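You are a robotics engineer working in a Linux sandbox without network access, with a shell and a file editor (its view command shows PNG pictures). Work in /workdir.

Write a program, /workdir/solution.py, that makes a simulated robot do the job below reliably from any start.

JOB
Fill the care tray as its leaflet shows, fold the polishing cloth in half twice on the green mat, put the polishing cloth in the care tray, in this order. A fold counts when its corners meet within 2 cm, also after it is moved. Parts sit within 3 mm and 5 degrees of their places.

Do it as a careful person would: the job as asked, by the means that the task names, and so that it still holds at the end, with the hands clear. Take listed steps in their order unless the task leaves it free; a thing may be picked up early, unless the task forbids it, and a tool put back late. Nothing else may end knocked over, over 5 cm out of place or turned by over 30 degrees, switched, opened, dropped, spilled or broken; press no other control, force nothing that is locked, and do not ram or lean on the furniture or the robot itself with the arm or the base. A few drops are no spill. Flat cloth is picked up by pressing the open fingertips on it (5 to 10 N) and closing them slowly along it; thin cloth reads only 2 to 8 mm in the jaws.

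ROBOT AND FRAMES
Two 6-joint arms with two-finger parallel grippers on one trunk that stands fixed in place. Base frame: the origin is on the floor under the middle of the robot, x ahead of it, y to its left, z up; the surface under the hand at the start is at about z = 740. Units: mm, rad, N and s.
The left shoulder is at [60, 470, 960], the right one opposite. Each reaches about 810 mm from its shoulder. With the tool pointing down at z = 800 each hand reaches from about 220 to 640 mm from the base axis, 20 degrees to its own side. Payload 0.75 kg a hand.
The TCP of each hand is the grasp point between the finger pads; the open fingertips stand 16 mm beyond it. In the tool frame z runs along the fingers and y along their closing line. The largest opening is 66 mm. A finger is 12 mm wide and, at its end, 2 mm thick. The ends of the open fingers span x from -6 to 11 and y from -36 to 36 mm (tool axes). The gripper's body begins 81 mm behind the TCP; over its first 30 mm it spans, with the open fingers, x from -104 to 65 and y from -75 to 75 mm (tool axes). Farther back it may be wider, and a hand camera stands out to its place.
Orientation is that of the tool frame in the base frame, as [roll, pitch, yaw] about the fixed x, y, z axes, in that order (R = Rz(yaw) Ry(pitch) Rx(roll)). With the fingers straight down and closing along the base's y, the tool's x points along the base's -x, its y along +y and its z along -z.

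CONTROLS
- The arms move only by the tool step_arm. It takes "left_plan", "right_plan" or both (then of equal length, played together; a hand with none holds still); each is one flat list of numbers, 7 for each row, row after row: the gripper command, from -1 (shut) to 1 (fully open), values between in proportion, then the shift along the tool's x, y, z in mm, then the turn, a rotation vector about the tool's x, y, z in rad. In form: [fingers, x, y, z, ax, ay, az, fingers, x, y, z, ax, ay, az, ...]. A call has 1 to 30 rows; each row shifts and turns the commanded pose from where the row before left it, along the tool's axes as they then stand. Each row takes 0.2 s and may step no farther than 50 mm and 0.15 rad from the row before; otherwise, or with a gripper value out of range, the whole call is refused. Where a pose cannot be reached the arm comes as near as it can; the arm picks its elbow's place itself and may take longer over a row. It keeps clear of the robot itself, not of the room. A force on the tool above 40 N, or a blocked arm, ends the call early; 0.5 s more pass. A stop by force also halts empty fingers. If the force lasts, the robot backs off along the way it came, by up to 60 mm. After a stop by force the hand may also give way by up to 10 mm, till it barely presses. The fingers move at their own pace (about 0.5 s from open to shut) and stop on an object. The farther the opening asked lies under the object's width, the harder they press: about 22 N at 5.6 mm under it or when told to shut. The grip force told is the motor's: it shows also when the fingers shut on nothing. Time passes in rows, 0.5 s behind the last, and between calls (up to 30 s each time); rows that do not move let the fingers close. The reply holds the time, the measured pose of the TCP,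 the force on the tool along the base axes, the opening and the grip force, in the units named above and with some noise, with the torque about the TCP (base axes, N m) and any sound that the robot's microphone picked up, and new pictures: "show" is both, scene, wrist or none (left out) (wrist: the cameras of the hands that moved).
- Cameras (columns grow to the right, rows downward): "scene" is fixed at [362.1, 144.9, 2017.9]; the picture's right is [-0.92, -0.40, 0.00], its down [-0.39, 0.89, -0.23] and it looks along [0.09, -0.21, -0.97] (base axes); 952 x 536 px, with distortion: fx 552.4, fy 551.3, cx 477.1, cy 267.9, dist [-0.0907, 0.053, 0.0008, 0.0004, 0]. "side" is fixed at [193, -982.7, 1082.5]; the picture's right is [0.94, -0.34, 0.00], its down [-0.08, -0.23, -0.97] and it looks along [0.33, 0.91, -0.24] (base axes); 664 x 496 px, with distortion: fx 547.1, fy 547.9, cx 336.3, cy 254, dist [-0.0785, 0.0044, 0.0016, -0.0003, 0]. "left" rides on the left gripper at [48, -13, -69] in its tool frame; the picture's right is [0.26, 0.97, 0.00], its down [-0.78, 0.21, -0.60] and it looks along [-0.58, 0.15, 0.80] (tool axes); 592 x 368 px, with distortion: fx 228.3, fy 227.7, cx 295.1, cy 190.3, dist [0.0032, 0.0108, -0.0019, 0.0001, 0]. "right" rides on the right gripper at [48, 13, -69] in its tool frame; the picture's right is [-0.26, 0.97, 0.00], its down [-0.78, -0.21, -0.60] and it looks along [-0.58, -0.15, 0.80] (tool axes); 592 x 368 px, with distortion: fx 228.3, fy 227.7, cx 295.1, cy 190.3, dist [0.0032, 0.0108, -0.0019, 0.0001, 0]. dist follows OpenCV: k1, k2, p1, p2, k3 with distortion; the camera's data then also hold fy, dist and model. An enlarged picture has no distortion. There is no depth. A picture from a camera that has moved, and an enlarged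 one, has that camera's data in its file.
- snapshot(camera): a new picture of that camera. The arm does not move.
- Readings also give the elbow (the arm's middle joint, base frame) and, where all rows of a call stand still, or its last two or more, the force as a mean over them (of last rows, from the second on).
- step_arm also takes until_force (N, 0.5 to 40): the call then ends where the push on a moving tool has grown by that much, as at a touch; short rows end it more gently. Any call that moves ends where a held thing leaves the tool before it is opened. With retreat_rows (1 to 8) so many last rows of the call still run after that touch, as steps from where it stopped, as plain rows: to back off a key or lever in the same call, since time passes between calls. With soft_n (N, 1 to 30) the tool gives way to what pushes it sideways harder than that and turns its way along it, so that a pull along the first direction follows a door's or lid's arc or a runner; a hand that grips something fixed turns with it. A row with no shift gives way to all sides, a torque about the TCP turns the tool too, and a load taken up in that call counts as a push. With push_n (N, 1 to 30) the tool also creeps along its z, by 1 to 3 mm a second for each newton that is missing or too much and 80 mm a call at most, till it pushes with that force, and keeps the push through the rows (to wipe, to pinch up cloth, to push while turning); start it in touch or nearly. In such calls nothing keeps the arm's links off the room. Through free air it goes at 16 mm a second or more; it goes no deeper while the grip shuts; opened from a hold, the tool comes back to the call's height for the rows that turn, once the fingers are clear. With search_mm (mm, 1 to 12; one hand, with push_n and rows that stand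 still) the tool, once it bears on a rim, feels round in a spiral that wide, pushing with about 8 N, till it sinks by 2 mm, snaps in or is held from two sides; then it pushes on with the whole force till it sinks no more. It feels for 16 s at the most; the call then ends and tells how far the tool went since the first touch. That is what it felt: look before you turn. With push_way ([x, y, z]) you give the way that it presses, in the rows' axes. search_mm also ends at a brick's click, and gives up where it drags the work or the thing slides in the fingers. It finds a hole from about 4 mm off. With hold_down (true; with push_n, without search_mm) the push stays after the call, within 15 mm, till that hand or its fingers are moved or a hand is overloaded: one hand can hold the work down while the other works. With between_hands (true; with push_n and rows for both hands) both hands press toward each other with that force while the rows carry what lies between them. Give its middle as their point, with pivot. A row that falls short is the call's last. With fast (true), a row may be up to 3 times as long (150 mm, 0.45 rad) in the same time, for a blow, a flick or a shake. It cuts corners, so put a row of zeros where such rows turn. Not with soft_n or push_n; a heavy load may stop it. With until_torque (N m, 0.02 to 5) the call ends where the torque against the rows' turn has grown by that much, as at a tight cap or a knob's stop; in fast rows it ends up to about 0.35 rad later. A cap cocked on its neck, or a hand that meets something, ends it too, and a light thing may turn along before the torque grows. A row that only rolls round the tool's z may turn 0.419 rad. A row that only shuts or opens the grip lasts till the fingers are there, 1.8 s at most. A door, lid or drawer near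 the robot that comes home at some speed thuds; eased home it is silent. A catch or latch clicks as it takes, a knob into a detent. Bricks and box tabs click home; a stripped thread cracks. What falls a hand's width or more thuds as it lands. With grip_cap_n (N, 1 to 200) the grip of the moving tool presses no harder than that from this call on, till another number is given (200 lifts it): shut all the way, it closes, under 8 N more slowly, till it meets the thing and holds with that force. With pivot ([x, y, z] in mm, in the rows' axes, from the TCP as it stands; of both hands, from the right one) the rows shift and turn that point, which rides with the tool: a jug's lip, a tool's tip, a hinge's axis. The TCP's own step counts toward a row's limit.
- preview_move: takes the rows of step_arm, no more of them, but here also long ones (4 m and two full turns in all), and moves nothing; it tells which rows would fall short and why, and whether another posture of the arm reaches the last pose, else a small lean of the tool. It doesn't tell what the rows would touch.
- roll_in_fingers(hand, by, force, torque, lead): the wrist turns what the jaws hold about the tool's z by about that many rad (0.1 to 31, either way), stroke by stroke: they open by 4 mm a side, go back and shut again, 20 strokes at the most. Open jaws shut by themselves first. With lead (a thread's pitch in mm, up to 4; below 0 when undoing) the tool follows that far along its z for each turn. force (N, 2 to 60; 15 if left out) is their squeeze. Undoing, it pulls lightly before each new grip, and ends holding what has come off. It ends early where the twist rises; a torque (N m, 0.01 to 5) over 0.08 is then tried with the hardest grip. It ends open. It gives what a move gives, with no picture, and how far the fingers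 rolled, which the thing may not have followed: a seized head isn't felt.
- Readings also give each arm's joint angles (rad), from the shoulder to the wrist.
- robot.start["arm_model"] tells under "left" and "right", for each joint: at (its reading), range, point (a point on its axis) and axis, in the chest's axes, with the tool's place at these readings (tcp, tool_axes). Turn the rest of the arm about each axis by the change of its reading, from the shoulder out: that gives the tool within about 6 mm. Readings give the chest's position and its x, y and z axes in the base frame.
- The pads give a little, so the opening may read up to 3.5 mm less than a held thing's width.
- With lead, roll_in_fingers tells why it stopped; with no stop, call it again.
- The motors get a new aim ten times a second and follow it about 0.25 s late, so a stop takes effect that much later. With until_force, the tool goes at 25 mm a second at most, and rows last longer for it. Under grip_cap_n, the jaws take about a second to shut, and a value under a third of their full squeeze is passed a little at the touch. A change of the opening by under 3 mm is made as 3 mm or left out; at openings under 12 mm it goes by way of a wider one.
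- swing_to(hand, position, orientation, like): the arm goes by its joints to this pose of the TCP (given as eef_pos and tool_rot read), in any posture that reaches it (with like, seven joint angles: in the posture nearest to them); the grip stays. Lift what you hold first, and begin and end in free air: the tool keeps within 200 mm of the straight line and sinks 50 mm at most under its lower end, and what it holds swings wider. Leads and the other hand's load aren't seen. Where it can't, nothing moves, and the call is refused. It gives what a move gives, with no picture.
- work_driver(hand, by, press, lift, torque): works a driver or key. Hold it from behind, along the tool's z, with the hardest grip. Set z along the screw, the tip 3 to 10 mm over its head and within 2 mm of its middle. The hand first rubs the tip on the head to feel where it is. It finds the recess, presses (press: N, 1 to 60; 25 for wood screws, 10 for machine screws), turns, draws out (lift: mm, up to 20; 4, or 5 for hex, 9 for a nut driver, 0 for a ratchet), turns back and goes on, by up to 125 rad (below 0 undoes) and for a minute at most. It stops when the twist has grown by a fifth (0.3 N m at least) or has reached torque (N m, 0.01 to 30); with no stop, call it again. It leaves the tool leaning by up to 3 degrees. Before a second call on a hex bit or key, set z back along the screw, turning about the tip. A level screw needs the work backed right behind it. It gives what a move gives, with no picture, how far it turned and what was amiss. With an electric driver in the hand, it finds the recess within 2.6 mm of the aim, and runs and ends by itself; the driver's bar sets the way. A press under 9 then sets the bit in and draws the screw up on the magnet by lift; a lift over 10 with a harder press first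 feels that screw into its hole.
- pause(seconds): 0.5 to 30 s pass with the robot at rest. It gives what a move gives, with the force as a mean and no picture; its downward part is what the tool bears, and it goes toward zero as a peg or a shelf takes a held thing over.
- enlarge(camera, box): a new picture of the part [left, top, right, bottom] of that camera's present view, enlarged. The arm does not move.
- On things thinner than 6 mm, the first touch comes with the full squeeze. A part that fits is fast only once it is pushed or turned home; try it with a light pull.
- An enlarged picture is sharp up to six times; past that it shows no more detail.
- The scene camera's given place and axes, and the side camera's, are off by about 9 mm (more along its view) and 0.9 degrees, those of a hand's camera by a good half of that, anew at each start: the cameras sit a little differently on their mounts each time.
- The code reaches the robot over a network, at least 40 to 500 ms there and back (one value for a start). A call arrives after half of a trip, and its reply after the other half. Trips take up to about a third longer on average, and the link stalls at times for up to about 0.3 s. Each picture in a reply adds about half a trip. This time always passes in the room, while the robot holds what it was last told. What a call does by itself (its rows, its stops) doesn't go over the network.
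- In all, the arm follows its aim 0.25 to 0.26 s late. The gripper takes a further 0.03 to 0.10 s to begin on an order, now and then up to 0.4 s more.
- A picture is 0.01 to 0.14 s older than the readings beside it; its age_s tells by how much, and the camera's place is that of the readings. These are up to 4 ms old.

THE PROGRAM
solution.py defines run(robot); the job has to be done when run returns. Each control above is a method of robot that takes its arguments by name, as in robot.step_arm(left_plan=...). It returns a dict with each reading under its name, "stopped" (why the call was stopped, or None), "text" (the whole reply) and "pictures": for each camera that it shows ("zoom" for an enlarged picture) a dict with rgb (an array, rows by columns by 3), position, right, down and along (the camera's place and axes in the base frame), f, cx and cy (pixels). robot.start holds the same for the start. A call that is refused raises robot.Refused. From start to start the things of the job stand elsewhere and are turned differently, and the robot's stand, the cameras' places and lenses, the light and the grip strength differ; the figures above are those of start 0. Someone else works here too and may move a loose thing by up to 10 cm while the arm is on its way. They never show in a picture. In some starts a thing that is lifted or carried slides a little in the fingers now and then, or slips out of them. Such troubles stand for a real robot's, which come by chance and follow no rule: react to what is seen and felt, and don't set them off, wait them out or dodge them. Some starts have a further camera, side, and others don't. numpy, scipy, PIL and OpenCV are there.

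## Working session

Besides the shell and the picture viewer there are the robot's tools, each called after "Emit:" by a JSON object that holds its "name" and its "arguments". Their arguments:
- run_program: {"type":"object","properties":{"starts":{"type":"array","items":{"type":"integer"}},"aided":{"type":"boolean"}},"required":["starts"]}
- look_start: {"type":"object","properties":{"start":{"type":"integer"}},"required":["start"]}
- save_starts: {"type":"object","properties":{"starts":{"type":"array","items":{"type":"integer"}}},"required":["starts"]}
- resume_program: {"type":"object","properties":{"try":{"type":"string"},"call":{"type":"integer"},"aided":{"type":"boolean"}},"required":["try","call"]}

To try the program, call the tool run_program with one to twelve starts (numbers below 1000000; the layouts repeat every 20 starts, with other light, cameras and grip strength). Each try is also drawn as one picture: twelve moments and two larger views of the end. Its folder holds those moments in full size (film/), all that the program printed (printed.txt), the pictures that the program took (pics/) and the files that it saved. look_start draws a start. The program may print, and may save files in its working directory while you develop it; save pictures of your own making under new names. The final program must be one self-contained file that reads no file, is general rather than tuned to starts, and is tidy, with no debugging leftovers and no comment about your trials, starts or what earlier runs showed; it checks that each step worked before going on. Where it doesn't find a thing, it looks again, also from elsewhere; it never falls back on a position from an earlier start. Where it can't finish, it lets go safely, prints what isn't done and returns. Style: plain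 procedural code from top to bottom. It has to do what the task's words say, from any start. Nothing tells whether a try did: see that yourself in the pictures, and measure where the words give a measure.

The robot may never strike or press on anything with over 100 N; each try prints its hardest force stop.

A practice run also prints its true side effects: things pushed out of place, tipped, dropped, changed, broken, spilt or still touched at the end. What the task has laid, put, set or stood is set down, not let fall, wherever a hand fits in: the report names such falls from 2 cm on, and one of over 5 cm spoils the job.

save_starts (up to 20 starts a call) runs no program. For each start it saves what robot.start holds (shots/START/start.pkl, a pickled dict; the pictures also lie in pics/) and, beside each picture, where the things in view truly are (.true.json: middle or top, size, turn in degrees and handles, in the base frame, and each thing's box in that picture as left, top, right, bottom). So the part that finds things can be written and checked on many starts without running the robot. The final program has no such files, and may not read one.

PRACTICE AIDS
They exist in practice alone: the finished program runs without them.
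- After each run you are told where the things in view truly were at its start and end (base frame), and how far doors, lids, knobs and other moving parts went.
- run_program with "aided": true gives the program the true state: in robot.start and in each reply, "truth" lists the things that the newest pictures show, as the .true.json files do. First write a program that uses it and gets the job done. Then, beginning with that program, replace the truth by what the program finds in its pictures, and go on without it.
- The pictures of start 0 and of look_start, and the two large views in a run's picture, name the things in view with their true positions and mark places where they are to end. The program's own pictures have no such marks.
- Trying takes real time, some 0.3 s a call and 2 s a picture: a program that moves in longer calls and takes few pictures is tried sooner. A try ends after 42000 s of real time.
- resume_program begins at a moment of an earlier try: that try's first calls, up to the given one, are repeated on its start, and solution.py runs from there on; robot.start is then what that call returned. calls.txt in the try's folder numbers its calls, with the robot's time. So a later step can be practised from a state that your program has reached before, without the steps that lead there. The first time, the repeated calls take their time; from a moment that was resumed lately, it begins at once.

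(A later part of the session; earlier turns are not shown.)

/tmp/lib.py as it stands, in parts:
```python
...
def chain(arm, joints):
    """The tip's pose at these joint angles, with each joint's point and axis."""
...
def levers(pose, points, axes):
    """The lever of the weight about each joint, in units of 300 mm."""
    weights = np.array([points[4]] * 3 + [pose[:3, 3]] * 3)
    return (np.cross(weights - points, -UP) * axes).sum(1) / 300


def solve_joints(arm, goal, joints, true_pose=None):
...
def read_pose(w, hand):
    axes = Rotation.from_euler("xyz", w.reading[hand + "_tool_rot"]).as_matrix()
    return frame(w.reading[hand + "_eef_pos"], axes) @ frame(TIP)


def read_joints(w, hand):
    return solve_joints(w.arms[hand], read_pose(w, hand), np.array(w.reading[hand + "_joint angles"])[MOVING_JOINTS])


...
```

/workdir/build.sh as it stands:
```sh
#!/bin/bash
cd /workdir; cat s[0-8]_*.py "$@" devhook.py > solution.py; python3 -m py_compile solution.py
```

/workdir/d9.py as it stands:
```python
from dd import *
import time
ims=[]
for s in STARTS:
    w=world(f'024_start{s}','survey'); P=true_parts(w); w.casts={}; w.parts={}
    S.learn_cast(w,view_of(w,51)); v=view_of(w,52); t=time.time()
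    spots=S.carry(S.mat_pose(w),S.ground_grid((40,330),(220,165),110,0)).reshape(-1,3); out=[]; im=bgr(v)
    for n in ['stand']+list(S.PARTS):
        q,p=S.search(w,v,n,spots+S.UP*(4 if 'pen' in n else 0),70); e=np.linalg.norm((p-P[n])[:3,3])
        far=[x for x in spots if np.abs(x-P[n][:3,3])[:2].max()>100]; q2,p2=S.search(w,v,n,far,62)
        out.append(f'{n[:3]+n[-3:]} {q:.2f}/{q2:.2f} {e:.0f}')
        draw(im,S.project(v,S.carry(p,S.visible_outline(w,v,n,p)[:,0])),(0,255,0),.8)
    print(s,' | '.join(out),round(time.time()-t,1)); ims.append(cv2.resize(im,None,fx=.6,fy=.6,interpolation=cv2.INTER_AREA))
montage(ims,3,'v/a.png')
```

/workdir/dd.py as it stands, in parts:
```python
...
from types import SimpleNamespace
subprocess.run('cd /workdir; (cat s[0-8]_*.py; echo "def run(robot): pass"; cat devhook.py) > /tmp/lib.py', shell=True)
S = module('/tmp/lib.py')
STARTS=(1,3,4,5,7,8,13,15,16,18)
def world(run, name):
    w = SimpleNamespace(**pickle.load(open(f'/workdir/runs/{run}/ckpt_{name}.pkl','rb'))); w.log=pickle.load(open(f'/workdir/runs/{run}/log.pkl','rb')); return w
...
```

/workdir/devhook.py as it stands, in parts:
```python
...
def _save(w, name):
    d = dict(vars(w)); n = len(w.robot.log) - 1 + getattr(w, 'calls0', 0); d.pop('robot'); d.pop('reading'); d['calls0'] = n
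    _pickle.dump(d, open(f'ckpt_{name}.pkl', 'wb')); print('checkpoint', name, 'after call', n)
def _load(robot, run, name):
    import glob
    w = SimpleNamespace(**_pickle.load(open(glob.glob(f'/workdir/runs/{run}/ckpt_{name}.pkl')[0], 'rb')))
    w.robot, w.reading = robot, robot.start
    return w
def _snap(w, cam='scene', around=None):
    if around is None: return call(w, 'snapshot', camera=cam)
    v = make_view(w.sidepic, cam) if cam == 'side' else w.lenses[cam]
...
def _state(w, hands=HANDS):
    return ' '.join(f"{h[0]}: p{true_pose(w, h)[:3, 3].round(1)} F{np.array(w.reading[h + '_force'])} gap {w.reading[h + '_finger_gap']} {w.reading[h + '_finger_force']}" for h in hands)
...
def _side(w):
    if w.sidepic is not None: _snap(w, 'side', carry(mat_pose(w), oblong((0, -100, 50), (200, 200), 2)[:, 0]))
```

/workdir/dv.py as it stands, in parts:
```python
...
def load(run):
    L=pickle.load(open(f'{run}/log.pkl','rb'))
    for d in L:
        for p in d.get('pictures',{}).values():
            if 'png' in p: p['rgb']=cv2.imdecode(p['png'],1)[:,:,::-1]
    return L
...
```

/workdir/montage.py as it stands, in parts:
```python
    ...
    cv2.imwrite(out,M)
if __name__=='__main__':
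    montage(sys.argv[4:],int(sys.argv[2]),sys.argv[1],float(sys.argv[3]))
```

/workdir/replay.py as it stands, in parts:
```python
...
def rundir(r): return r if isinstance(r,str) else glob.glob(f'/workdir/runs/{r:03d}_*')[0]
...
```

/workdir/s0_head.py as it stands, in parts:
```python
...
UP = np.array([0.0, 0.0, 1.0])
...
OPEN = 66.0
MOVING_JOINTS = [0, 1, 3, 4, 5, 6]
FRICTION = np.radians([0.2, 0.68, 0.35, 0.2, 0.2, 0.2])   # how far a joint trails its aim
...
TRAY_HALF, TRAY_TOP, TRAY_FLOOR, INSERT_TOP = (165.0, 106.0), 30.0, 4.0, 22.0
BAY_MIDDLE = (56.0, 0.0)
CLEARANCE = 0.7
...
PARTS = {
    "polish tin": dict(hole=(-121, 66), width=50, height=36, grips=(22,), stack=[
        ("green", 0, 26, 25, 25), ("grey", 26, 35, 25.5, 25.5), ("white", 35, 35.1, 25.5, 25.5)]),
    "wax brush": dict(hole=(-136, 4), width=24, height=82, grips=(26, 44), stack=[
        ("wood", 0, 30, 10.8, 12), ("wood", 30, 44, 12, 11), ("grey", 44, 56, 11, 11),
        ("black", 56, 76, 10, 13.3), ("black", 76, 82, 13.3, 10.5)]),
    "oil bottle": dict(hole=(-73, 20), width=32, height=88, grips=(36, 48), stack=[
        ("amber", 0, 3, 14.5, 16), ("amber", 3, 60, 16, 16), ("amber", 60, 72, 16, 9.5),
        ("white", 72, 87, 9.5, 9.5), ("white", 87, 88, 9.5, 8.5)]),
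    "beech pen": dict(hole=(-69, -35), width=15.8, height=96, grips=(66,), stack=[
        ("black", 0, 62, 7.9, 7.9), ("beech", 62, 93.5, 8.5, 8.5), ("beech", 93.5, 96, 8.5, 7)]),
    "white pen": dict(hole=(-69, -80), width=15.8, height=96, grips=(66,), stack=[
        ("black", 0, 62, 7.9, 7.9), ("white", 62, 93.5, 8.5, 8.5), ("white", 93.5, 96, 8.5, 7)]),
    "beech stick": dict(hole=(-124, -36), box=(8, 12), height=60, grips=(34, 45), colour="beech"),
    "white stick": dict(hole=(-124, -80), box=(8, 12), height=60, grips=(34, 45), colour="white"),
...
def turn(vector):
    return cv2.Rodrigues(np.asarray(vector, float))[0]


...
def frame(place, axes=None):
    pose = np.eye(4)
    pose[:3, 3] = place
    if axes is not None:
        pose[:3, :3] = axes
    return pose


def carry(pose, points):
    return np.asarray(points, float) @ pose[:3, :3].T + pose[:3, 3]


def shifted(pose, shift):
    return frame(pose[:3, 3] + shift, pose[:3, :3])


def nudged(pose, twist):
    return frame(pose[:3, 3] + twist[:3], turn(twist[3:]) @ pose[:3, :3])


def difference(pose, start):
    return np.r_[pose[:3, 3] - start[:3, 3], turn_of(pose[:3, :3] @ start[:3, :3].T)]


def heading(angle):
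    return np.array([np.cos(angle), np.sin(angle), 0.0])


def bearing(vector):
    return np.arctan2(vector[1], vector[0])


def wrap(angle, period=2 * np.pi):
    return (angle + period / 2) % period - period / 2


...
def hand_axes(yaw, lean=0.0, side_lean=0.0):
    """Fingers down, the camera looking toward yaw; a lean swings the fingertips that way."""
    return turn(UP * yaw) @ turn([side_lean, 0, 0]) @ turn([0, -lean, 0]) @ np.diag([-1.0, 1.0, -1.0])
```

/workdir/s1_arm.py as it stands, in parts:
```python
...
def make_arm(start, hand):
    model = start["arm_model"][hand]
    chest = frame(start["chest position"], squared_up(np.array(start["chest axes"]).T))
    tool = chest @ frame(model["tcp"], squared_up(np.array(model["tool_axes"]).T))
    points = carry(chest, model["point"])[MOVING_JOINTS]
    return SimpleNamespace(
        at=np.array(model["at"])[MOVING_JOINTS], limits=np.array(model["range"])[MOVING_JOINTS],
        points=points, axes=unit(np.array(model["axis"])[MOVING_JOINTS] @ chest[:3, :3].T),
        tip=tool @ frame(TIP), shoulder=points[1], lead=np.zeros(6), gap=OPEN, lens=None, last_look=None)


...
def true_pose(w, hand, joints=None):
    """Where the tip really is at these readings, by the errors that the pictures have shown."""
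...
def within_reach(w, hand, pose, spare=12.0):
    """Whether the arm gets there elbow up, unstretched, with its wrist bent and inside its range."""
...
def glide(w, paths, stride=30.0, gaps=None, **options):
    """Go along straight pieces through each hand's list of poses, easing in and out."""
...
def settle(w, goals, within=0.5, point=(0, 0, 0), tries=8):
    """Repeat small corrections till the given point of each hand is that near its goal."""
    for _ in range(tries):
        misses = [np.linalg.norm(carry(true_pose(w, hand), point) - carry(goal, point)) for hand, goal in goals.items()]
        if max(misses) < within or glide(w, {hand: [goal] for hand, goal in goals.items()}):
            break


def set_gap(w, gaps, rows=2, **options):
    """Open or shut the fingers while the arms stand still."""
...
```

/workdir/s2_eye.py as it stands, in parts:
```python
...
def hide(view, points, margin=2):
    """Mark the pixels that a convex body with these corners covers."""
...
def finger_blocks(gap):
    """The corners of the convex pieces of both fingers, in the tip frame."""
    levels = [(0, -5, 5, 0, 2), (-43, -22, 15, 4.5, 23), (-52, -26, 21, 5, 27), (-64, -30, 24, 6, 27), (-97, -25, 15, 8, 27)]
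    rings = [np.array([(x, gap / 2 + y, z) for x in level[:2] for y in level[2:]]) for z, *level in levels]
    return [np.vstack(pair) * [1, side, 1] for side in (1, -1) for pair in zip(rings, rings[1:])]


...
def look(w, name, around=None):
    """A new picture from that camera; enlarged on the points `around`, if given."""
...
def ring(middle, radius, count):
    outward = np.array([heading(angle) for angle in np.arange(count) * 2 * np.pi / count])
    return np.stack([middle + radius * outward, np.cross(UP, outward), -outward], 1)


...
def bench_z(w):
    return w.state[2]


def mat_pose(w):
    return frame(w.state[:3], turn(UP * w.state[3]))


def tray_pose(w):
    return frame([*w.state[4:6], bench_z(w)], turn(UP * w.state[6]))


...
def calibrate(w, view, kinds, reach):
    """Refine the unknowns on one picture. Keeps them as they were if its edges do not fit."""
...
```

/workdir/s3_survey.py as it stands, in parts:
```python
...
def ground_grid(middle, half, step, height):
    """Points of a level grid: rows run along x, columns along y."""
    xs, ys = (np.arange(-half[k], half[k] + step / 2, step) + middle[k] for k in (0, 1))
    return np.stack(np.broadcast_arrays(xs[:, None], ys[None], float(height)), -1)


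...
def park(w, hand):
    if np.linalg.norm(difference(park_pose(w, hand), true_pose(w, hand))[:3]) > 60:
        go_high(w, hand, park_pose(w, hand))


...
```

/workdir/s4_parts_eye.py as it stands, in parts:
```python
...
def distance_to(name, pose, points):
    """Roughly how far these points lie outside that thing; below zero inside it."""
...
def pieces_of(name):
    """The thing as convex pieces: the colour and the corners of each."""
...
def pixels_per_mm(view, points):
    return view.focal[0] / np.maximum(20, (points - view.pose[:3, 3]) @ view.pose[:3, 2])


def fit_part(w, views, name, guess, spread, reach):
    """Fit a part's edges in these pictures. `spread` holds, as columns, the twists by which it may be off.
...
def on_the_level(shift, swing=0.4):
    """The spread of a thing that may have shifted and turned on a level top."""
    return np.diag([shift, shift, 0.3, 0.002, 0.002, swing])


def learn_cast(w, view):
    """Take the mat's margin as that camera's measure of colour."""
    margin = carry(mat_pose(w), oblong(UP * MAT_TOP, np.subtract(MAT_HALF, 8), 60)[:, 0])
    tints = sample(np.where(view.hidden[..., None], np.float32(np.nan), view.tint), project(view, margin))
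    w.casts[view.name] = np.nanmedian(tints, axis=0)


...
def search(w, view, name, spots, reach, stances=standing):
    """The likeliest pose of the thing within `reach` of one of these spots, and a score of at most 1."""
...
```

```bash
cd /workdir && python3 - <<'E'
import pickle,glob,re
seen={}
for f in sorted(glob.glob('runs/*/log.pkl'))[4:]:
    for x in pickle.load(open(f,'rb')):
        n,kw,r=x[:3]
        if r.get('stopped'):
            k=re.sub(r'[\d.]+','#',r['stopped'])[:50]
            if k not in seen: seen[k]=1; print(f,n,list(kw),'\n  ',r['stopped'],'\n  ',r['text'][:330].replace('\n',' / ')); rr=r
print([k for k in rr])
E
```

```text
runs/010_start12/log.pkl step_arm ['show', 'left_plan', 'until_force'] 
   stopped in row 3 (left hand): the force on the tool changed by as much as was asked; the commanded pose now lies on the row's line, as far along as the tool got 
   time_s: 110.9 / left_eef_pos: [596.7, 99.1, 759.0] / left_tool_rot: [3.056, 0.433, 3.061] / left_force: [-0.5, 0.0, 2.4] / left_wrist_torque: [-0.07, -0.07, -0.02] / left_finger_gap: 36.0 / left_finger_force: 0.0 / left_joint angles: [0.7, 1.197, 0.0, 0.625, -0.37, 1.042, 0.784] / left_elbow: [290.1, 276.2, 1013.9] / right_eef_pos: [269.7, -568.1
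runs/010_start12/log.pkl step_arm ['show', 'right_plan', 'until_force'] 
   stopped in row 4 (right hand): the force on the tool changed by as much as was asked; the commanded pose now lies on the row's line, as far along as the tool got 
   time_s: 133.8 / left_eef_pos: [602.5, 98.6, 759.0] / left_tool_rot: [3.063, 0.457, 3.065] / left_force: [-1.5, 2.4, 2.2] / left_wrist_torque: [-0.08, -0.06, 0.02] / left_finger_gap: 2.9 / left_finger_force: 7.2 / left_joint angles: [0.698, 1.203, 0.0, 0.621, -0.384, 1.018, 0.792] / left_elbow: [291.0, 276.0, 1012.9] / right_eef_pos: [610.5, -124.
runs/012_start12/log.pkl step_arm ['show', 'right_plan'] 
   stopped in row 6 (right hand): the held thing left the tool; the commanded pose is now the measured one 
   time_s: 148.7 / left_eef_pos: [254.8, 579.1, 1014.3] / left_tool_rot: [-3.12, -0.023, 3.042] / left_force: [-0.6, -0.6, -0.1] / left_wrist_torque: [0.02, 0.03, 0.02] / left_finger_gap: 39.6 / left_finger_force: 0.0 / left_joint angles: [-0.515, -0.417, 0.0, 2.136, 0.003, 1.454, -0.614] / left_elbow: [2.1, 437.0, 1257.9] / right_eef_pos: [600.6, -
runs/012_start12/log.pkl step_arm ['show', 'left_plan', 'push_n', 'push_way'] 
   stopped in row 11 (left hand): the held thing left the tool; the commanded pose is now the measured one 
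   time_s: 199.3 / left_eef_pos: [364.1, 103.4, 759.1] / left_tool_rot: [3.11, 0.007, -2.278] / left_force: [0.6, 0.2, 3.4] / left_mean force: [-2.46, 3.03, 10.14] / left_wrist_torque: [-0.02, -0.03, -0.01] / left_finger_gap: 9.4 / left_finger_force: 0.1 / left_joint angles: [0.878, 0.737, 0.0, 1.492, -0.002, 0.946, 1.742] / left_elbow: [217.0, 281.
runs/013_start12/log.pkl step_arm ['show', 'left_plan', 'right_plan'] 
   stopped in row 5 (left hand): the arm was blocked; the commanded pose is now the measured one 
   time_s: 144.5 / left_eef_pos: [462.6, 89.9, 804.6] / left_tool_rot: [-3.04, -0.077, 1.508] / left_force: [2.5, -2.1, 0.7] / left_wrist_torque: [0.09, 0.04, -0.03] / left_finger_gap: 7.6 / left_finger_force: 15.8 / left_joint angles: [0.756, 1.012, 0.0, 0.778, 0.005, 1.477, -0.876] / left_elbow: [268.1, 274.0, 1067.9] / right_eef_pos: [478.6, -116
['stopped', 'text', 'time_s', 'left_eef_pos', 'left_tool_rot', 'left_force', 'left_wrist_torque', 'left_finger_gap', 'left_finger_force', 'left_joint angles', 'left_elbow', 'right_eef_pos', 'right_tool_rot', 'right_force', 'right_wrist_torque', 'right_finger_gap', 'right_finger_force', 'right_joint angles', 'right_elbow', "left joints allow a turn about the tool's z of", "right joints allow a turn about the tool's z of", 'chest position', 'chest axes', 'stops so far', 'stopped in row 5 (left hand)', 'truth', 'pictures']
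```

```bash
cd /workdir
sed -i 's/("black", 0, 62, 7.9, 7.9)/("labelled", 0, 62, 7.9, 7.9)/' s0_head.py
cat > s5_parts.py <<'E'
# ---------------------------------------------------------------- keeping clear

def solid(corners, step):
    """Points that fill a block whose 8 corners are ordered as a 2 x 2 x 2 array."""
    corners = np.reshape(corners, (2, 2, 2, 3)).astype(float)
    shares = [np.linspace(0, 1, 2 + int(np.linalg.norm(np.diff(corners, axis=k), axis=-1).max() / step)) for k in range(3)]
    return np.einsum("ia,jb,kc,abcd->ijkd", *[np.c_[1 - share, share] for share in shares], corners).reshape(-1, 3)


def hand_points(gap):
    body = [[(x, y, z) for x in xs for y in ys for z in zs] for xs, ys, zs in HAND_BODY]
    return np.vstack([solid(block, 7) for block in finger_blocks(gap)] + [solid(block, 12) for block in body])


def room_around(w, points, apart_from=None):
    """How near these points come to the bench, the tray or a known thing."""
    local = carry(np.linalg.inv(tray_pose(w)), points)
    beyond, height = (np.abs(local[:, :2]) - TRAY_HALF).max(1), local[:, 2]
    rim = np.maximum(np.abs(beyond + TRAY_WALL / 2) - TRAY_WALL / 2, height - TRAY_TOP)
    insert = np.maximum(np.maximum(beyond, local[:, 0] - INSERT_END), 4 * (height - INSERT_TOP))
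    return min([rim.min(), insert.min(), 4 * height.min()] +
               [distance_to(name, pose, points).min() for name, pose in w.parts.items() if name != apart_from])


def best_pose(w, hand, choices, points, apart_from):
    """Of these (cost, pose, ...) the cheapest that the hand reaches, also lifted, with room around it."""
    best = (np.inf, None)
    for choice in sorted(choices, key=lambda choice: choice[0]):
        cost, pose = choice[:2]
        if cost < best[0] and all(within_reach(w, hand, shifted(pose, UP * lift)) for lift in (0, 110)):
            room = room_around(w, carry(pose, points), apart_from)
            if room > 1.5:
                best = min(best, (cost + max(0, 10 - room) ** 2 / 4, choice), key=lambda pair: pair[0])
    return best[1]


def travel(w, hand, goal, stride=30.0):
    """Go to a pose just high enough that the hand and what it holds pass over everything."""
    arm, here = w.arms[hand], true_pose(w, hand)
    points, lowest = hand_points(w.reading[hand + "_finger_gap"]), 40.0
    if arm.holds:
        own = carry(arm.held, np.vstack([corners for _, corners in pieces_of(arm.holds)]))
        points, lowest = np.vstack([points, own]), 22 - (own @ here[2, :3]).min()
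    for level in bench_z(w) + lowest + np.arange(0, 200, 12):
        start, end = (shifted(pose, UP * max(0, level - pose[2, 3])) for pose in (here, goal))
        way = [nudged(start, difference(end, start) * share) for share in np.linspace(0, 1, 25)]
        if min(room_around(w, carry(pose, points), arm.holds) for pose in way) > 18:
            break
    return glide(w, {hand: [start, end, goal]}, stride)


# ---------------------------------------------------------------- taking and setting down

def width_across(name, pose, direction):
    shape = PARTS[name]
    if "box" in shape:
        return 2 * np.abs(direction @ pose[:3, :2]) @ shape["box"]
    return 2 * max(max(piece[3:]) for piece in shape["stack"])


def turn_cost(w, hand, pose):
    """A price on turning the wrist away from straight ahead."""
    return wrap(bearing(pose[:3, 1]) - np.pi / 2 - bearing(pose[:3, 3] - w.arms[hand].shoulder)) ** 2


def choose_grip(w, hand, name, leans):
    """The hand's pose and opening for taking a standing part, or None."""
    shape, pose, found = PARTS[name], w.parts[name], []
    if "box" in shape:
        yaws = [(bearing(pose[:3, 0]) + k * np.pi / 2 + off, 25 * abs(off)) for k in range(4) for off in (-0.3, 0, 0.3)]
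    else:
        yaws = [(yaw, 0) for yaw in np.radians(np.arange(0, 360, 15))]
    for yaw, price in yaws:
        choices, gap = [], min(OPEN, width_across(name, pose, heading(yaw + np.pi / 2)) + 16)
        for rank, height in enumerate(shape["grips"]):
            for lean in leans:
                axes = hand_axes(yaw, np.radians(lean))
                grip = frame(carry(pose, UP * height) + 6 * axes[:, 2], axes)
                choices.append((price + 2 * rank + lean / 8 + 1.5 * turn_cost(w, hand, grip), grip, gap))
        found += choices
    return best_pose(w, hand, found, hand_points(max(choice[2] for choice in found)), name)


def look_at_part(w, hand, name, pose, margin=14.0):
    corners = np.vstack([corners for _, corners in pieces_of(name)])
    return look(w, hand, np.vstack([carry(pose, corners) + margin * heading(k * np.pi / 2) for k in range(4)]))


def take(w, hand, name, leans):
    arm, shape = w.arms[hand], PARTS[name]
    _, grip, gap = choose_grip(w, hand, name, leans)
    arm.gap = OPEN
    above = shape["height"] + 22 - (grip[2, 3] - w.parts[name][2, 3])
    travel(w, hand, shifted(grip, UP * above), 40)
    view = look_at_part(w, hand, name, w.parts[name])
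    pose, edges = fit_part(w, [view], name, w.parts[name], on_the_level(4), 5)
    print(name, hand, 'moved', difference(pose, w.parts[name])[:3], round(edges, 2), 'lean', np.degrees(np.arccos(-grip[2, 2])).round(), 'yaw', np.degrees(bearing(grip[:3, 1]) - np.pi / 2).round())
    w.parts[name] = pose
    _, grip, gap = choose_grip(w, hand, name, leans)
    glide(w, {hand: [shifted(grip, UP * above)]}, 15, {hand: gap})
    glide(w, {hand: [grip]}, 15)
    settle(w, {hand: grip}, 1.5, tries=2)
    print('   miss', carry(np.linalg.inv(grip), true_pose(w, hand)[:3, 3]))
    width = width_across(name, pose, grip[:3, 1])
    set_gap(w, {hand: np.r_[np.linspace(gap, width - 2, 5), 0, 0]})
    arm.holds, arm.held = name, np.linalg.inv(true_pose(w, hand)) @ w.parts.pop(name)
    arm.held[1, 3] -= carry(arm.held, UP * shape["grips"][0])[1]
    print('   shut', _state(w, [hand]))


def check_hold(w, hand, view=None):
    arm = w.arms[hand]
    view = view or look_at_part(w, hand, arm.holds, true_pose(w, hand) @ arm.held)
    tip = view.pose @ np.linalg.inv(arm.lens)
    guess = tip @ arm.held
    spread = np.kron(np.eye(2), tip[:3, :3]) * [3, 0.5, 3, 0.015, 0.06, 0.02]
    spread[:3] += np.cross(spread[3:].T, guess[:3, 3] - tip[:3, 3]).T
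    pose, edges = fit_part(w, [view], arm.holds, guess, spread, 4)
    print('   hold', (np.linalg.inv(tip) @ pose - arm.held)[:3, 3], 'tilt', np.degrees(np.cross(guess[:3, 2], pose[:3, 2]) @ tip[:3, :3]), round(edges, 2))
    arm.held = np.linalg.inv(tip) @ pose


def upright_holds(w, hand, spot, yaws):
    """Poses of the hand that stand the held part on this spot, turned by each of these angles."""
    poses = [frame(spot, turn(UP * yaw)) @ np.linalg.inv(w.arms[hand].held) for yaw in yaws]
    return [(turn_cost(w, hand, pose), pose, yaw) for pose, yaw in zip(poses, yaws)]


def let_go(w, hand, margin):
    arm = w.arms[hand]
    w.parts[arm.holds], arm.holds = true_pose(w, hand) @ arm.held, None
    gap = w.reading[hand + "_finger_gap"]
    set_gap(w, {hand: np.r_[gap - 3, gap, gap + 3, np.full(2, min(OPEN, gap + margin))]})


def stand_on(w, hand, spot):
    arm, name = w.arms[hand], w.arms[hand].holds
    _, pose, yaw = best_pose(w, hand, upright_holds(w, hand, spot, np.radians(np.arange(0, 360, 10))), hand_points(OPEN), name)
    travel(w, hand, shifted(pose, UP * 15))
    check_hold(w, hand)
    pose = upright_holds(w, hand, spot, [yaw])[0][1]
    glide(w, {hand: [shifted(pose, UP * 7)]}, 6)
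    stop = glide(w, {hand: [shifted(pose, UP * -6)]}, 2.5, until_force=3)
    print('   down', bool(stop), (true_pose(w, hand) @ arm.held)[:3, 3] - spot, np.degrees((true_pose(w, hand) @ arm.held)[:2, 2]), _state(w, [hand]))
    let_go(w, hand, 18)
    w.parts[name] = frame([*w.parts[name][:2, 3], spot[2]], turn(UP * bearing(w.parts[name][:3, 0])))
    glide(w, {hand: [shifted(true_pose(w, hand), UP * 75)]}, 20)


def seat(w, name):
    hand, arm, shape = "right", w.arms["right"], PARTS[name]
    hole = lambda: carry(tray_pose(w), (*shape["hole"], TRAY_FLOOR))
    yaws = w.state[6] + np.radians(np.arange(0, 360, 180 if "box" in shape else 15))
    _, pose, yaw = best_pose(w, hand, upright_holds(w, hand, hole(), yaws), hand_points(w.reading[hand + "_finger_gap"] + 8), name)
    over = lambda height: upright_holds(w, hand, hole() + UP * (INSERT_TOP - TRAY_FLOOR + height), [yaw])[0][1]
    travel(w, hand, shifted(over(22), -12 * pose[:3, 0]))
    for k in range(2):
        view = look(w, hand, np.vstack([carry(tray_pose(w), ring((*shape["hole"], INSERT_TOP), 50, 8)[:, 0]), true_pose(w, hand)[:3, 3]]))
        check_hold(w, hand, view)
        for other, place in [*w.parts.items(), (name, true_pose(w, hand) @ arm.held)]:
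            for _, corners in pieces_of(other):
                hide(view, carry(place, corners), 3)
        before = np.linalg.inv(true_pose(w, hand)) @ frame(hole())
        print('   holes', calibrate(w, view, ["holes"], 3 * pixels_per_mm(view, hole())), (np.linalg.inv(true_pose(w, hand)) @ frame(hole()) - before)[:3, 3])
        glide(w, {hand: [over(6)]}, 8)
    miss = lambda: (true_pose(w, hand) @ arm.held)[:3, 3] - hole()
    offset = np.zeros(3)
    for attempt in range(6):
        print('   over', miss())
        stop = glide(w, {hand: [shifted(over(-24), offset)]}, 3, until_force=4)
        print('   went', bool(stop), miss(), _state(w, [hand]))
        if miss()[2] < 3:
            break
        offset -= miss() * [0.7, 0.7, 0]
        glide(w, {hand: [shifted(over(14), offset), shifted(over(6), offset)]}, 6)
    let_go(w, hand, 9)
    w.parts[name] = frame(hole(), turn(UP * yaw))
    w.seated.append(name)
    glide(w, {hand: [shifted(true_pose(w, hand), UP * 80)]}, 20)


def find_parts(w):
    zone = carry(mat_pose(w), ground_grid((40, 330), (220, 165), 110, 0)).reshape(-1, 3)
    view = look(w, "scene", np.vstack([zone + shift for shift in ((50, 0, 0), (-50, 0, 90))]))
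    for name in ["stand", *PARTS]:
        spots, reach = zone, 70
        if "pen" in name:
            spots, reach = carry(w.parts["stand"], [(0, -40, 4), (0, 40, 4)]), 10
        score, w.parts[name] = search(w, view, name, spots, reach)
        print(name, round(score, 2), w.parts[name][:3, 3])
E
python3 - <<'E'
s=open('s0_head.py').read()
s=s.replace('BAY_MIDDLE =','TRAY_WALL, INSERT_END = 6.0, -48.0\nBAY_MIDDLE =')
s=s.replace('MOVING_JOINTS =','HAND_BODY = [((-30, 30), (-75, 75), (-97, -108)), ((38, 66), (-32, 32), (-76, -100)), ((-110, -30), (-40, 40), (-112, -123))]\nMOVING_JOINTS =')
s=s.replace('grips=(22,)','grips=(28,)').replace('grips=(26, 44)','grips=(34, 50)').replace('grips=(36, 48)','grips=(42, 54)').replace('grips=(66,)','grips=(72,)').replace('grips=(34, 45)','grips=(40, 51)')
open('s0_head.py','w').write(s)
s=open('s1_arm.py').read()
s=s.replace("lens=None, last_look=None)","lens=None, last_look=None,\n        holds=None, held=None)")
open('s1_arm.py','w').write(s)
s=open('devhook.py').read()
s=s.replace("    w.robot, w.reading = robot, robot.start\n","    w.robot, w.reading = robot, robot.start\n    for a in w.arms.values(): vars(a).setdefault('holds', None); vars(a).setdefault('held', None)\n    vars(w).setdefault('casts', {})\n")
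open('devhook.py','w').write(s)
E
cat > p1.py <<'E'

def run(robot):
    w = _load(robot, '009_start12', 'survey')
    learn_cast(w, look(w, 'scene'))
    find_parts(w)
    spot = np.array([w.state[0] - 95, -5, bench_z(w) + 4])
    for name in PARTS:
        take(w, 'left', name, (12, 20, 28, 36, 44))
        stand_on(w, 'left', spot); _side(w)
        park(w, 'left')
        take(w, 'right', name, (0, 12))
        seat(w, name); _side(w)
        park(w, 'right')
        _save(w, name.replace(' ', '_'))
E
./build.sh p1.py
```

```text
(no output)
```

Emit:
{"name": "resume_program", "arguments": {"try": "009_start12", "call": 50, "aided": true}}

```text
start 12: the program ran to its end; ended at 142 s after 24 calls; force stops 0; side effects: ck tin is still touched; picture: runs/026_start12/film.png
truly, at the start (base frame, mm): polish tin middle [421.0, 244.0, 758.0], turned 155.0 degrees; oil bottle middle [331.0, 229.0, 784.0], turned -67.0 degrees; wax brush middle [479.0, 377.0, 781.0], turned -111.0 degrees; beech touch up pen middle [500.0, 220.0, 792.0], turned -90.0 degrees; white touch up pen middle [500.0, 300.0, 792.0], turned -90.0 degrees; beech filler stick middle [665.0, 277.0, 770.0], turned -81.0 degrees; white filler stick middle [698.0, 192.0, 770.0], turned -148.0 degrees; polishing cloth middle [475.0, -19.0, 744.0], its own corners [[323.0, 108.0, 743.0], [340.0, -169.0, 743.0], [626.0, -137.0, 743.0], [611.0, 118.0, 743.0]], 94% lying open; green mat top [470.0, -15.0, 742.0], turned -90.0 degrees; care tray top [526.0, -320.0, 744.0], turned -90.0 degrees; care tray middle [470.0, -320.0, 755.0], turned -90.0 degrees; small drawer box middle [570.0, 580.0, 762.0], turned -90.0 degrees
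truly, at the end (base frame, mm): polish tin middle [376.0, 0.0, 761.0], turned 131.0 degrees; oil bottle middle [331.0, 229.0, 784.0], turned -67.0 degrees; wax brush middle [479.0, 377.0, 781.0], turned -111.0 degrees; beech touch up pen middle [500.0, 220.0, 792.0], turned -90.0 degrees; white touch up pen middle [500.0, 300.0, 792.0], turned -90.0 degrees; beech filler stick middle [665.0, 277.0, 770.0], turned -81.0 degrees; white filler stick middle [698.0, 192.0, 770.0], turned -148.0 degrees; polishing cloth middle [475.0, -19.0, 744.0], its own corners [[323.0, 108.0, 743.0], [340.0, -169.0, 743.0], [626.0, -137.0, 743.0], [611.0, 118.0, 743.0]], 94% lying open; green mat top [470.0, -15.0, 742.0], turned -90.0 degrees; care tray top [526.0, -320.0, 744.0], turned -90.0 degrees; care tray middle [470.0, -320.0, 755.0], turned -90.0 degrees; small drawer box middle [570.0, 580.0, 762.0], turned -90.0 degrees; care kit leaflet middle [817.0, -108.0, 873.0], turned -83.0 degrees
stand 0.68 [506.32 252.85 739.62]
polish tin 0.83 [427.29 239.15 739.6 ]
wax brush 0.76 [486.09 373.49 739.6 ]
oil bottle 0.68 [336.15 224.73 739.6 ]
beech pen 0.65 [506.34 214.44 743.63]
white pen 0.81 [507.16 295.05 743.64]
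beech stick 0.71 [672.5  270.88 739.6 ]
white stick 0.81 [704.83 186.18 739.6 ]
polish tin left moved [ 2.21  0.52 -0.03] 0.84 lean 12.0 yaw -30.0
   miss [ 1.54 -0.01  1.83]
   shut l: p[426.7 240.8 759.4] F[ 2.4 -1.5  0.1] gap 49.7 22.9
   hold [-1.13  0.15  0.85] tilt [ 0.22 -0.71 -0.05] 0.86
   down True [ 1.92 -1.31 -1.88] [-0.14  0.23] l: p[379.5  -3.  762.2] F[-2.2  2.5  0.1] gap 49.7 22.6
polish tin right moved [-2.36  1.54 -0.11] 0.89 lean 0.0 yaw 60.0
   miss [ 4.07 -0.55  8.43]
   shut r: p[378.5  -8.4 759. ] F[ 0.   1.1 -0.2] gap 49.0 22.7
Traceback (most recent call last):
  File "solution.py", line 1107, in run
    try: _run(lg)
         ~~~~^^^^
  File "solution.py", line 1080, in run
    seat(w, name); _side(w)
    ~~~~^^^^^^^^^
  File "solution.py", line 1032, in seat
    _, pose, yaw = best_pose(w, hand, upright_holds(w, hand, hole(), yaws), hand_points(w.reading[hand + "_finger_gap"] + 8), name)
    ^^^^^^^^^^^^
TypeError: cannot unpack non-iterable NoneType object
cpu 2.2
```

```bash
cd /workdir && cat > d10.py <<'E'
from dd import *
import sys
run=sys.argv[1]; w=world(*sys.argv[2:4]); L=pickle.load(open(rundir(int(run))+'/log.pkl','rb'))
for k,(n,kw,r) in enumerate(L):
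    if n!='step_arm' or not int(sys.argv[4])<=k<=int(sys.argv[5]): continue
    w.reading=r
    for h in S.HANDS:
        if h+'_plan' in kw:
            rows=np.reshape(kw[h+'_plan'],(-1,7)); print(k,h,len(rows),'sum',rows[:,1:4].sum(0),'last',rows[-1,1:4],S.true_pose(w,h)[:3,3],np.degrees(S.read_joints(w,h)),r[h+'_force'],r[h+'_finger_gap'],(r['stopped'] or '')[:40])
E
python3 d10.py 26 009_start12 survey 0 40
```

```text
3 left 13 sum [-252.36 -255.84  219.19] last [-9.87 -6.28  8.32] [429.23 239.19 796.38] [ 31.72  23.02 110.12  -0.87  37.46  -2.97] [-3.0, 1.4, 1.0] 65.9 
5 left 1 sum [-3.67  3.01 -2.39] last [-3.67  3.01 -2.39] [433.04 236.36 799.02] [ 31.72  23.06 109.5   -0.7   37.36  -3.09] [-3.0, 1.5, 0.2] 65.9 
6 left 5 sum [13.96 -0.06 40.39] last [1.09 0.01 3.82] [432.91 238.58 760.29] [ 31.5   28.2  110.34  -0.92  31.66  -2.98] [0.9, 0.3, 1.9] 65.9 
7 left 1 sum [-1.75 -2.49 -8.11] last [-1.75 -2.49 -8.11] [431.04 239.87 759.1 ] [ 31.44  28.22 110.54  -0.71  31.85  -3.28] [3.2, -2.3, -1.6] 65.9 
8 left 1 sum [-0.41 -0.68 -2.31] last [-0.41 -0.68 -2.31] [429.68 239.78 759.37] [ 31.57  28.11 110.65  -0.8   32.02  -2.97] [2.3, -1.4, -2.2] 65.9 
9 left 7 sum [0. 0. 0.] last [0. 0. 0.] [426.73 241.01 759.22] [ 31.71  27.81 111.23  -1.09  31.96  -2.59] [2.4, -1.5, 0.1] 49.7 
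10 left 12 sum [-142.26 -198.15    9.64] last [ 5.06 -0.38 13.86] [376.77  -1.51 776.74] [55.71 46.38 70.64 -0.33 54.09 -4.96] [-3.0, 4.6, -0.3] 49.7 
12 left 1 sum [-0.54  2.58  4.82] last [-0.54  2.58  4.82] [378.75  -3.31 772.61] [55.78 47.55 69.18 -0.79 54.75 -4.75] [-4.0, 4.2, 0.1] 49.7 
13 left 8 sum [ 5.34  0.09 15.87] last [ 0.25 -0.01  0.84] [379.56  -2.78 761.98] [55.58 48.59 69.38 -0.45 53.47 -4.85] [-2.2, 2.5, 0.1] 49.7 stopped in row 8 (left hand): the force 
14 left 5 sum [0. 0. 0.] last [0. 0. 0.] [379.5   -2.26 763.92] [55.58 48.61 68.87 -0.52 54.42 -4.71] [-0.2, 1.4, 0.9] 65.9 
15 left 6 sum [-20.37   1.98 -90.1 ] last [-0.95  0.11 -6.2 ] [380.1   -4.28 839.09] [55.6  42.61 64.89 -0.33 64.41 -4.96] [0.2, -1.0, -2.0] 65.9 
17 left 19 sum [ 392.18  386.19 -184.  ] last [ 4.68 13.85 -2.19] [258.89 580.98 990.6 ] [-30.22 -23.67 123.85   1.09  82.29 -36.01] [-2.0, -0.8, -1.9] 65.9 
18 right 18 sum [-289.34  446.37  234.65] last [-12.43   5.59   4.87] [378.76  -7.4  802.76] [53.42 51.84 53.33  7.33 74.94 -2.44] [-3.5, -5.0, -0.5] 65.9 
20 right 1 sum [-2.54  0.84  0.87] last [-2.54  0.84  0.87] [380.06  -4.01 802.04] [53.63 52.94 51.31  7.   75.93 -2.03] [-3.9, -4.1, 1.0] 65.9 
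21 right 5 sum [ 1.91 -5.38 39.38] last [ 0.08 -0.51  3.76] [381.63  -2.08 766.25] [53.76 56.62 51.16  6.58 72.44 -1.6 ] [1.2, 0.9, 0.9] 65.9 
22 right 1 sum [ 1.82 -1.01 -4.38] last [ 1.82 -1.01 -4.38] [377.94  -7.68 756.  ] [53.72 56.68 53.13  6.64 71.3  -1.44] [3.8, 4.7, -1.4] 65.9 
23 right 1 sum [ -3.43   0.4  -11.57] last [ -3.43   0.4  -11.57] [378.37  -8.7  757.72] [53.54 56.34 53.47  6.88 71.28 -1.75] [-0.2, 0.5, -2.0] 65.9 
24 right 7 sum [0. 0. 0.] last [0. 0. 0.] [378.74  -8.5  759.66] [53.46 56.21 53.33  7.05 71.51 -1.92] [0.0, 1.1, -0.2] 49.0 
```

```bash
cd /workdir && cat > d11.py <<'E'
from dd import *
from scipy.optimize import least_squares
import matplotlib; matplotlib.use('Agg'); import matplotlib.pyplot as plt
def series(run,h,ck='survey'):
    w=world(run,ck); arm=w.arms[h]; w.reading=w.log[0][2]; q0=S.read_joints(w,h)
    T0=S.read_pose(w,h)@S.frame(-S.TIP); rel=np.eye(4); out=[]
    for n,kw,r in w.log[1:]:
        if n!='step_arm' or h+'_plan' not in kw: continue
        if r['stopped']: break
        rels=[rel]
        for row in np.reshape(kw[h+'_plan'],(-1,7)): rel=rel@S.frame(row[1:4],S.turn(row[4:])); rels.append(rel)
        w.reading=r; out.append((rels,S.read_joints(w,h)))
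    return arm,T0,q0,out
def analyse(run,h):
    arm,T0,q0,out=series(run,h); lev=np.array([S.levers(*S.chain(arm,q)) for _,q in out]); Q=np.array([q for _,q in out])
    def aims(x,k=-1): return np.array([S.solve_joints(arm,S.nudged(T0,x)@rels[max(k,-len(rels))]@S.frame(S.TIP),q) for rels,q in out])
    x=np.r_[0,0,5.,0,0,0]; A=aims(x); D=np.degrees(A-aims(x,-4)); sg=np.sign(D)*(np.abs(D)>1.0)
    J=np.stack([(aims(x+np.eye(6)[i]*(1 if i<3 else .003))-A) for i in range(6)],-1)
    def res(p):
        lag=np.degrees(A+J@p[:6]-Q)
        return np.r_[((lag-sg*(p[6:12]+p[18:24]*np.abs(lev))+p[12:18]*lev)*np.abs(sg)).ravel()/.1,p[:6]/5,p[12:18]/2,p[18:24]/1]
    p=least_squares(res,np.zeros(24),loss='soft_l1').x
    return p,np.degrees(A+J@p[:6]-Q),lev,D,res(p)[:-18].reshape(-1,6)*.1
if __name__=='__main__':
    fig,ax=plt.subplots(2,3,figsize=(18,10))
    for s in STARTS:
        for h in S.HANDS:
            p,lag,lev,D,r=analyse(f'024_start{s}',h)
            print(s,h[0],'f0',p[6:12],'f1',p[[19,20,22]],'droop',p[[13,14,15,16]],'rms',r.std(0))
            for j in range(6): ax.flat[j].scatter(lev[:,j] if j in(1,2,3,4) else D[:,j],lag[:,j],c=np.clip(D[:,j],-2,2),cmap='coolwarm',vmin=-2,vmax=2,s=14); ax.flat[j].grid(True)
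    plt.tight_layout(); plt.savefig('v/a.png',dpi=80)
E
python3 d11.py
```

```text
Traceback (most recent call last):
  File "/workdir/d11.py", line 3, in <module>
    import matplotlib; matplotlib.use('Agg'); import matplotlib.pyplot as plt
    ^^^^^^^^^^^^^^^^^
ModuleNotFoundError: No module named 'matplotlib'
```

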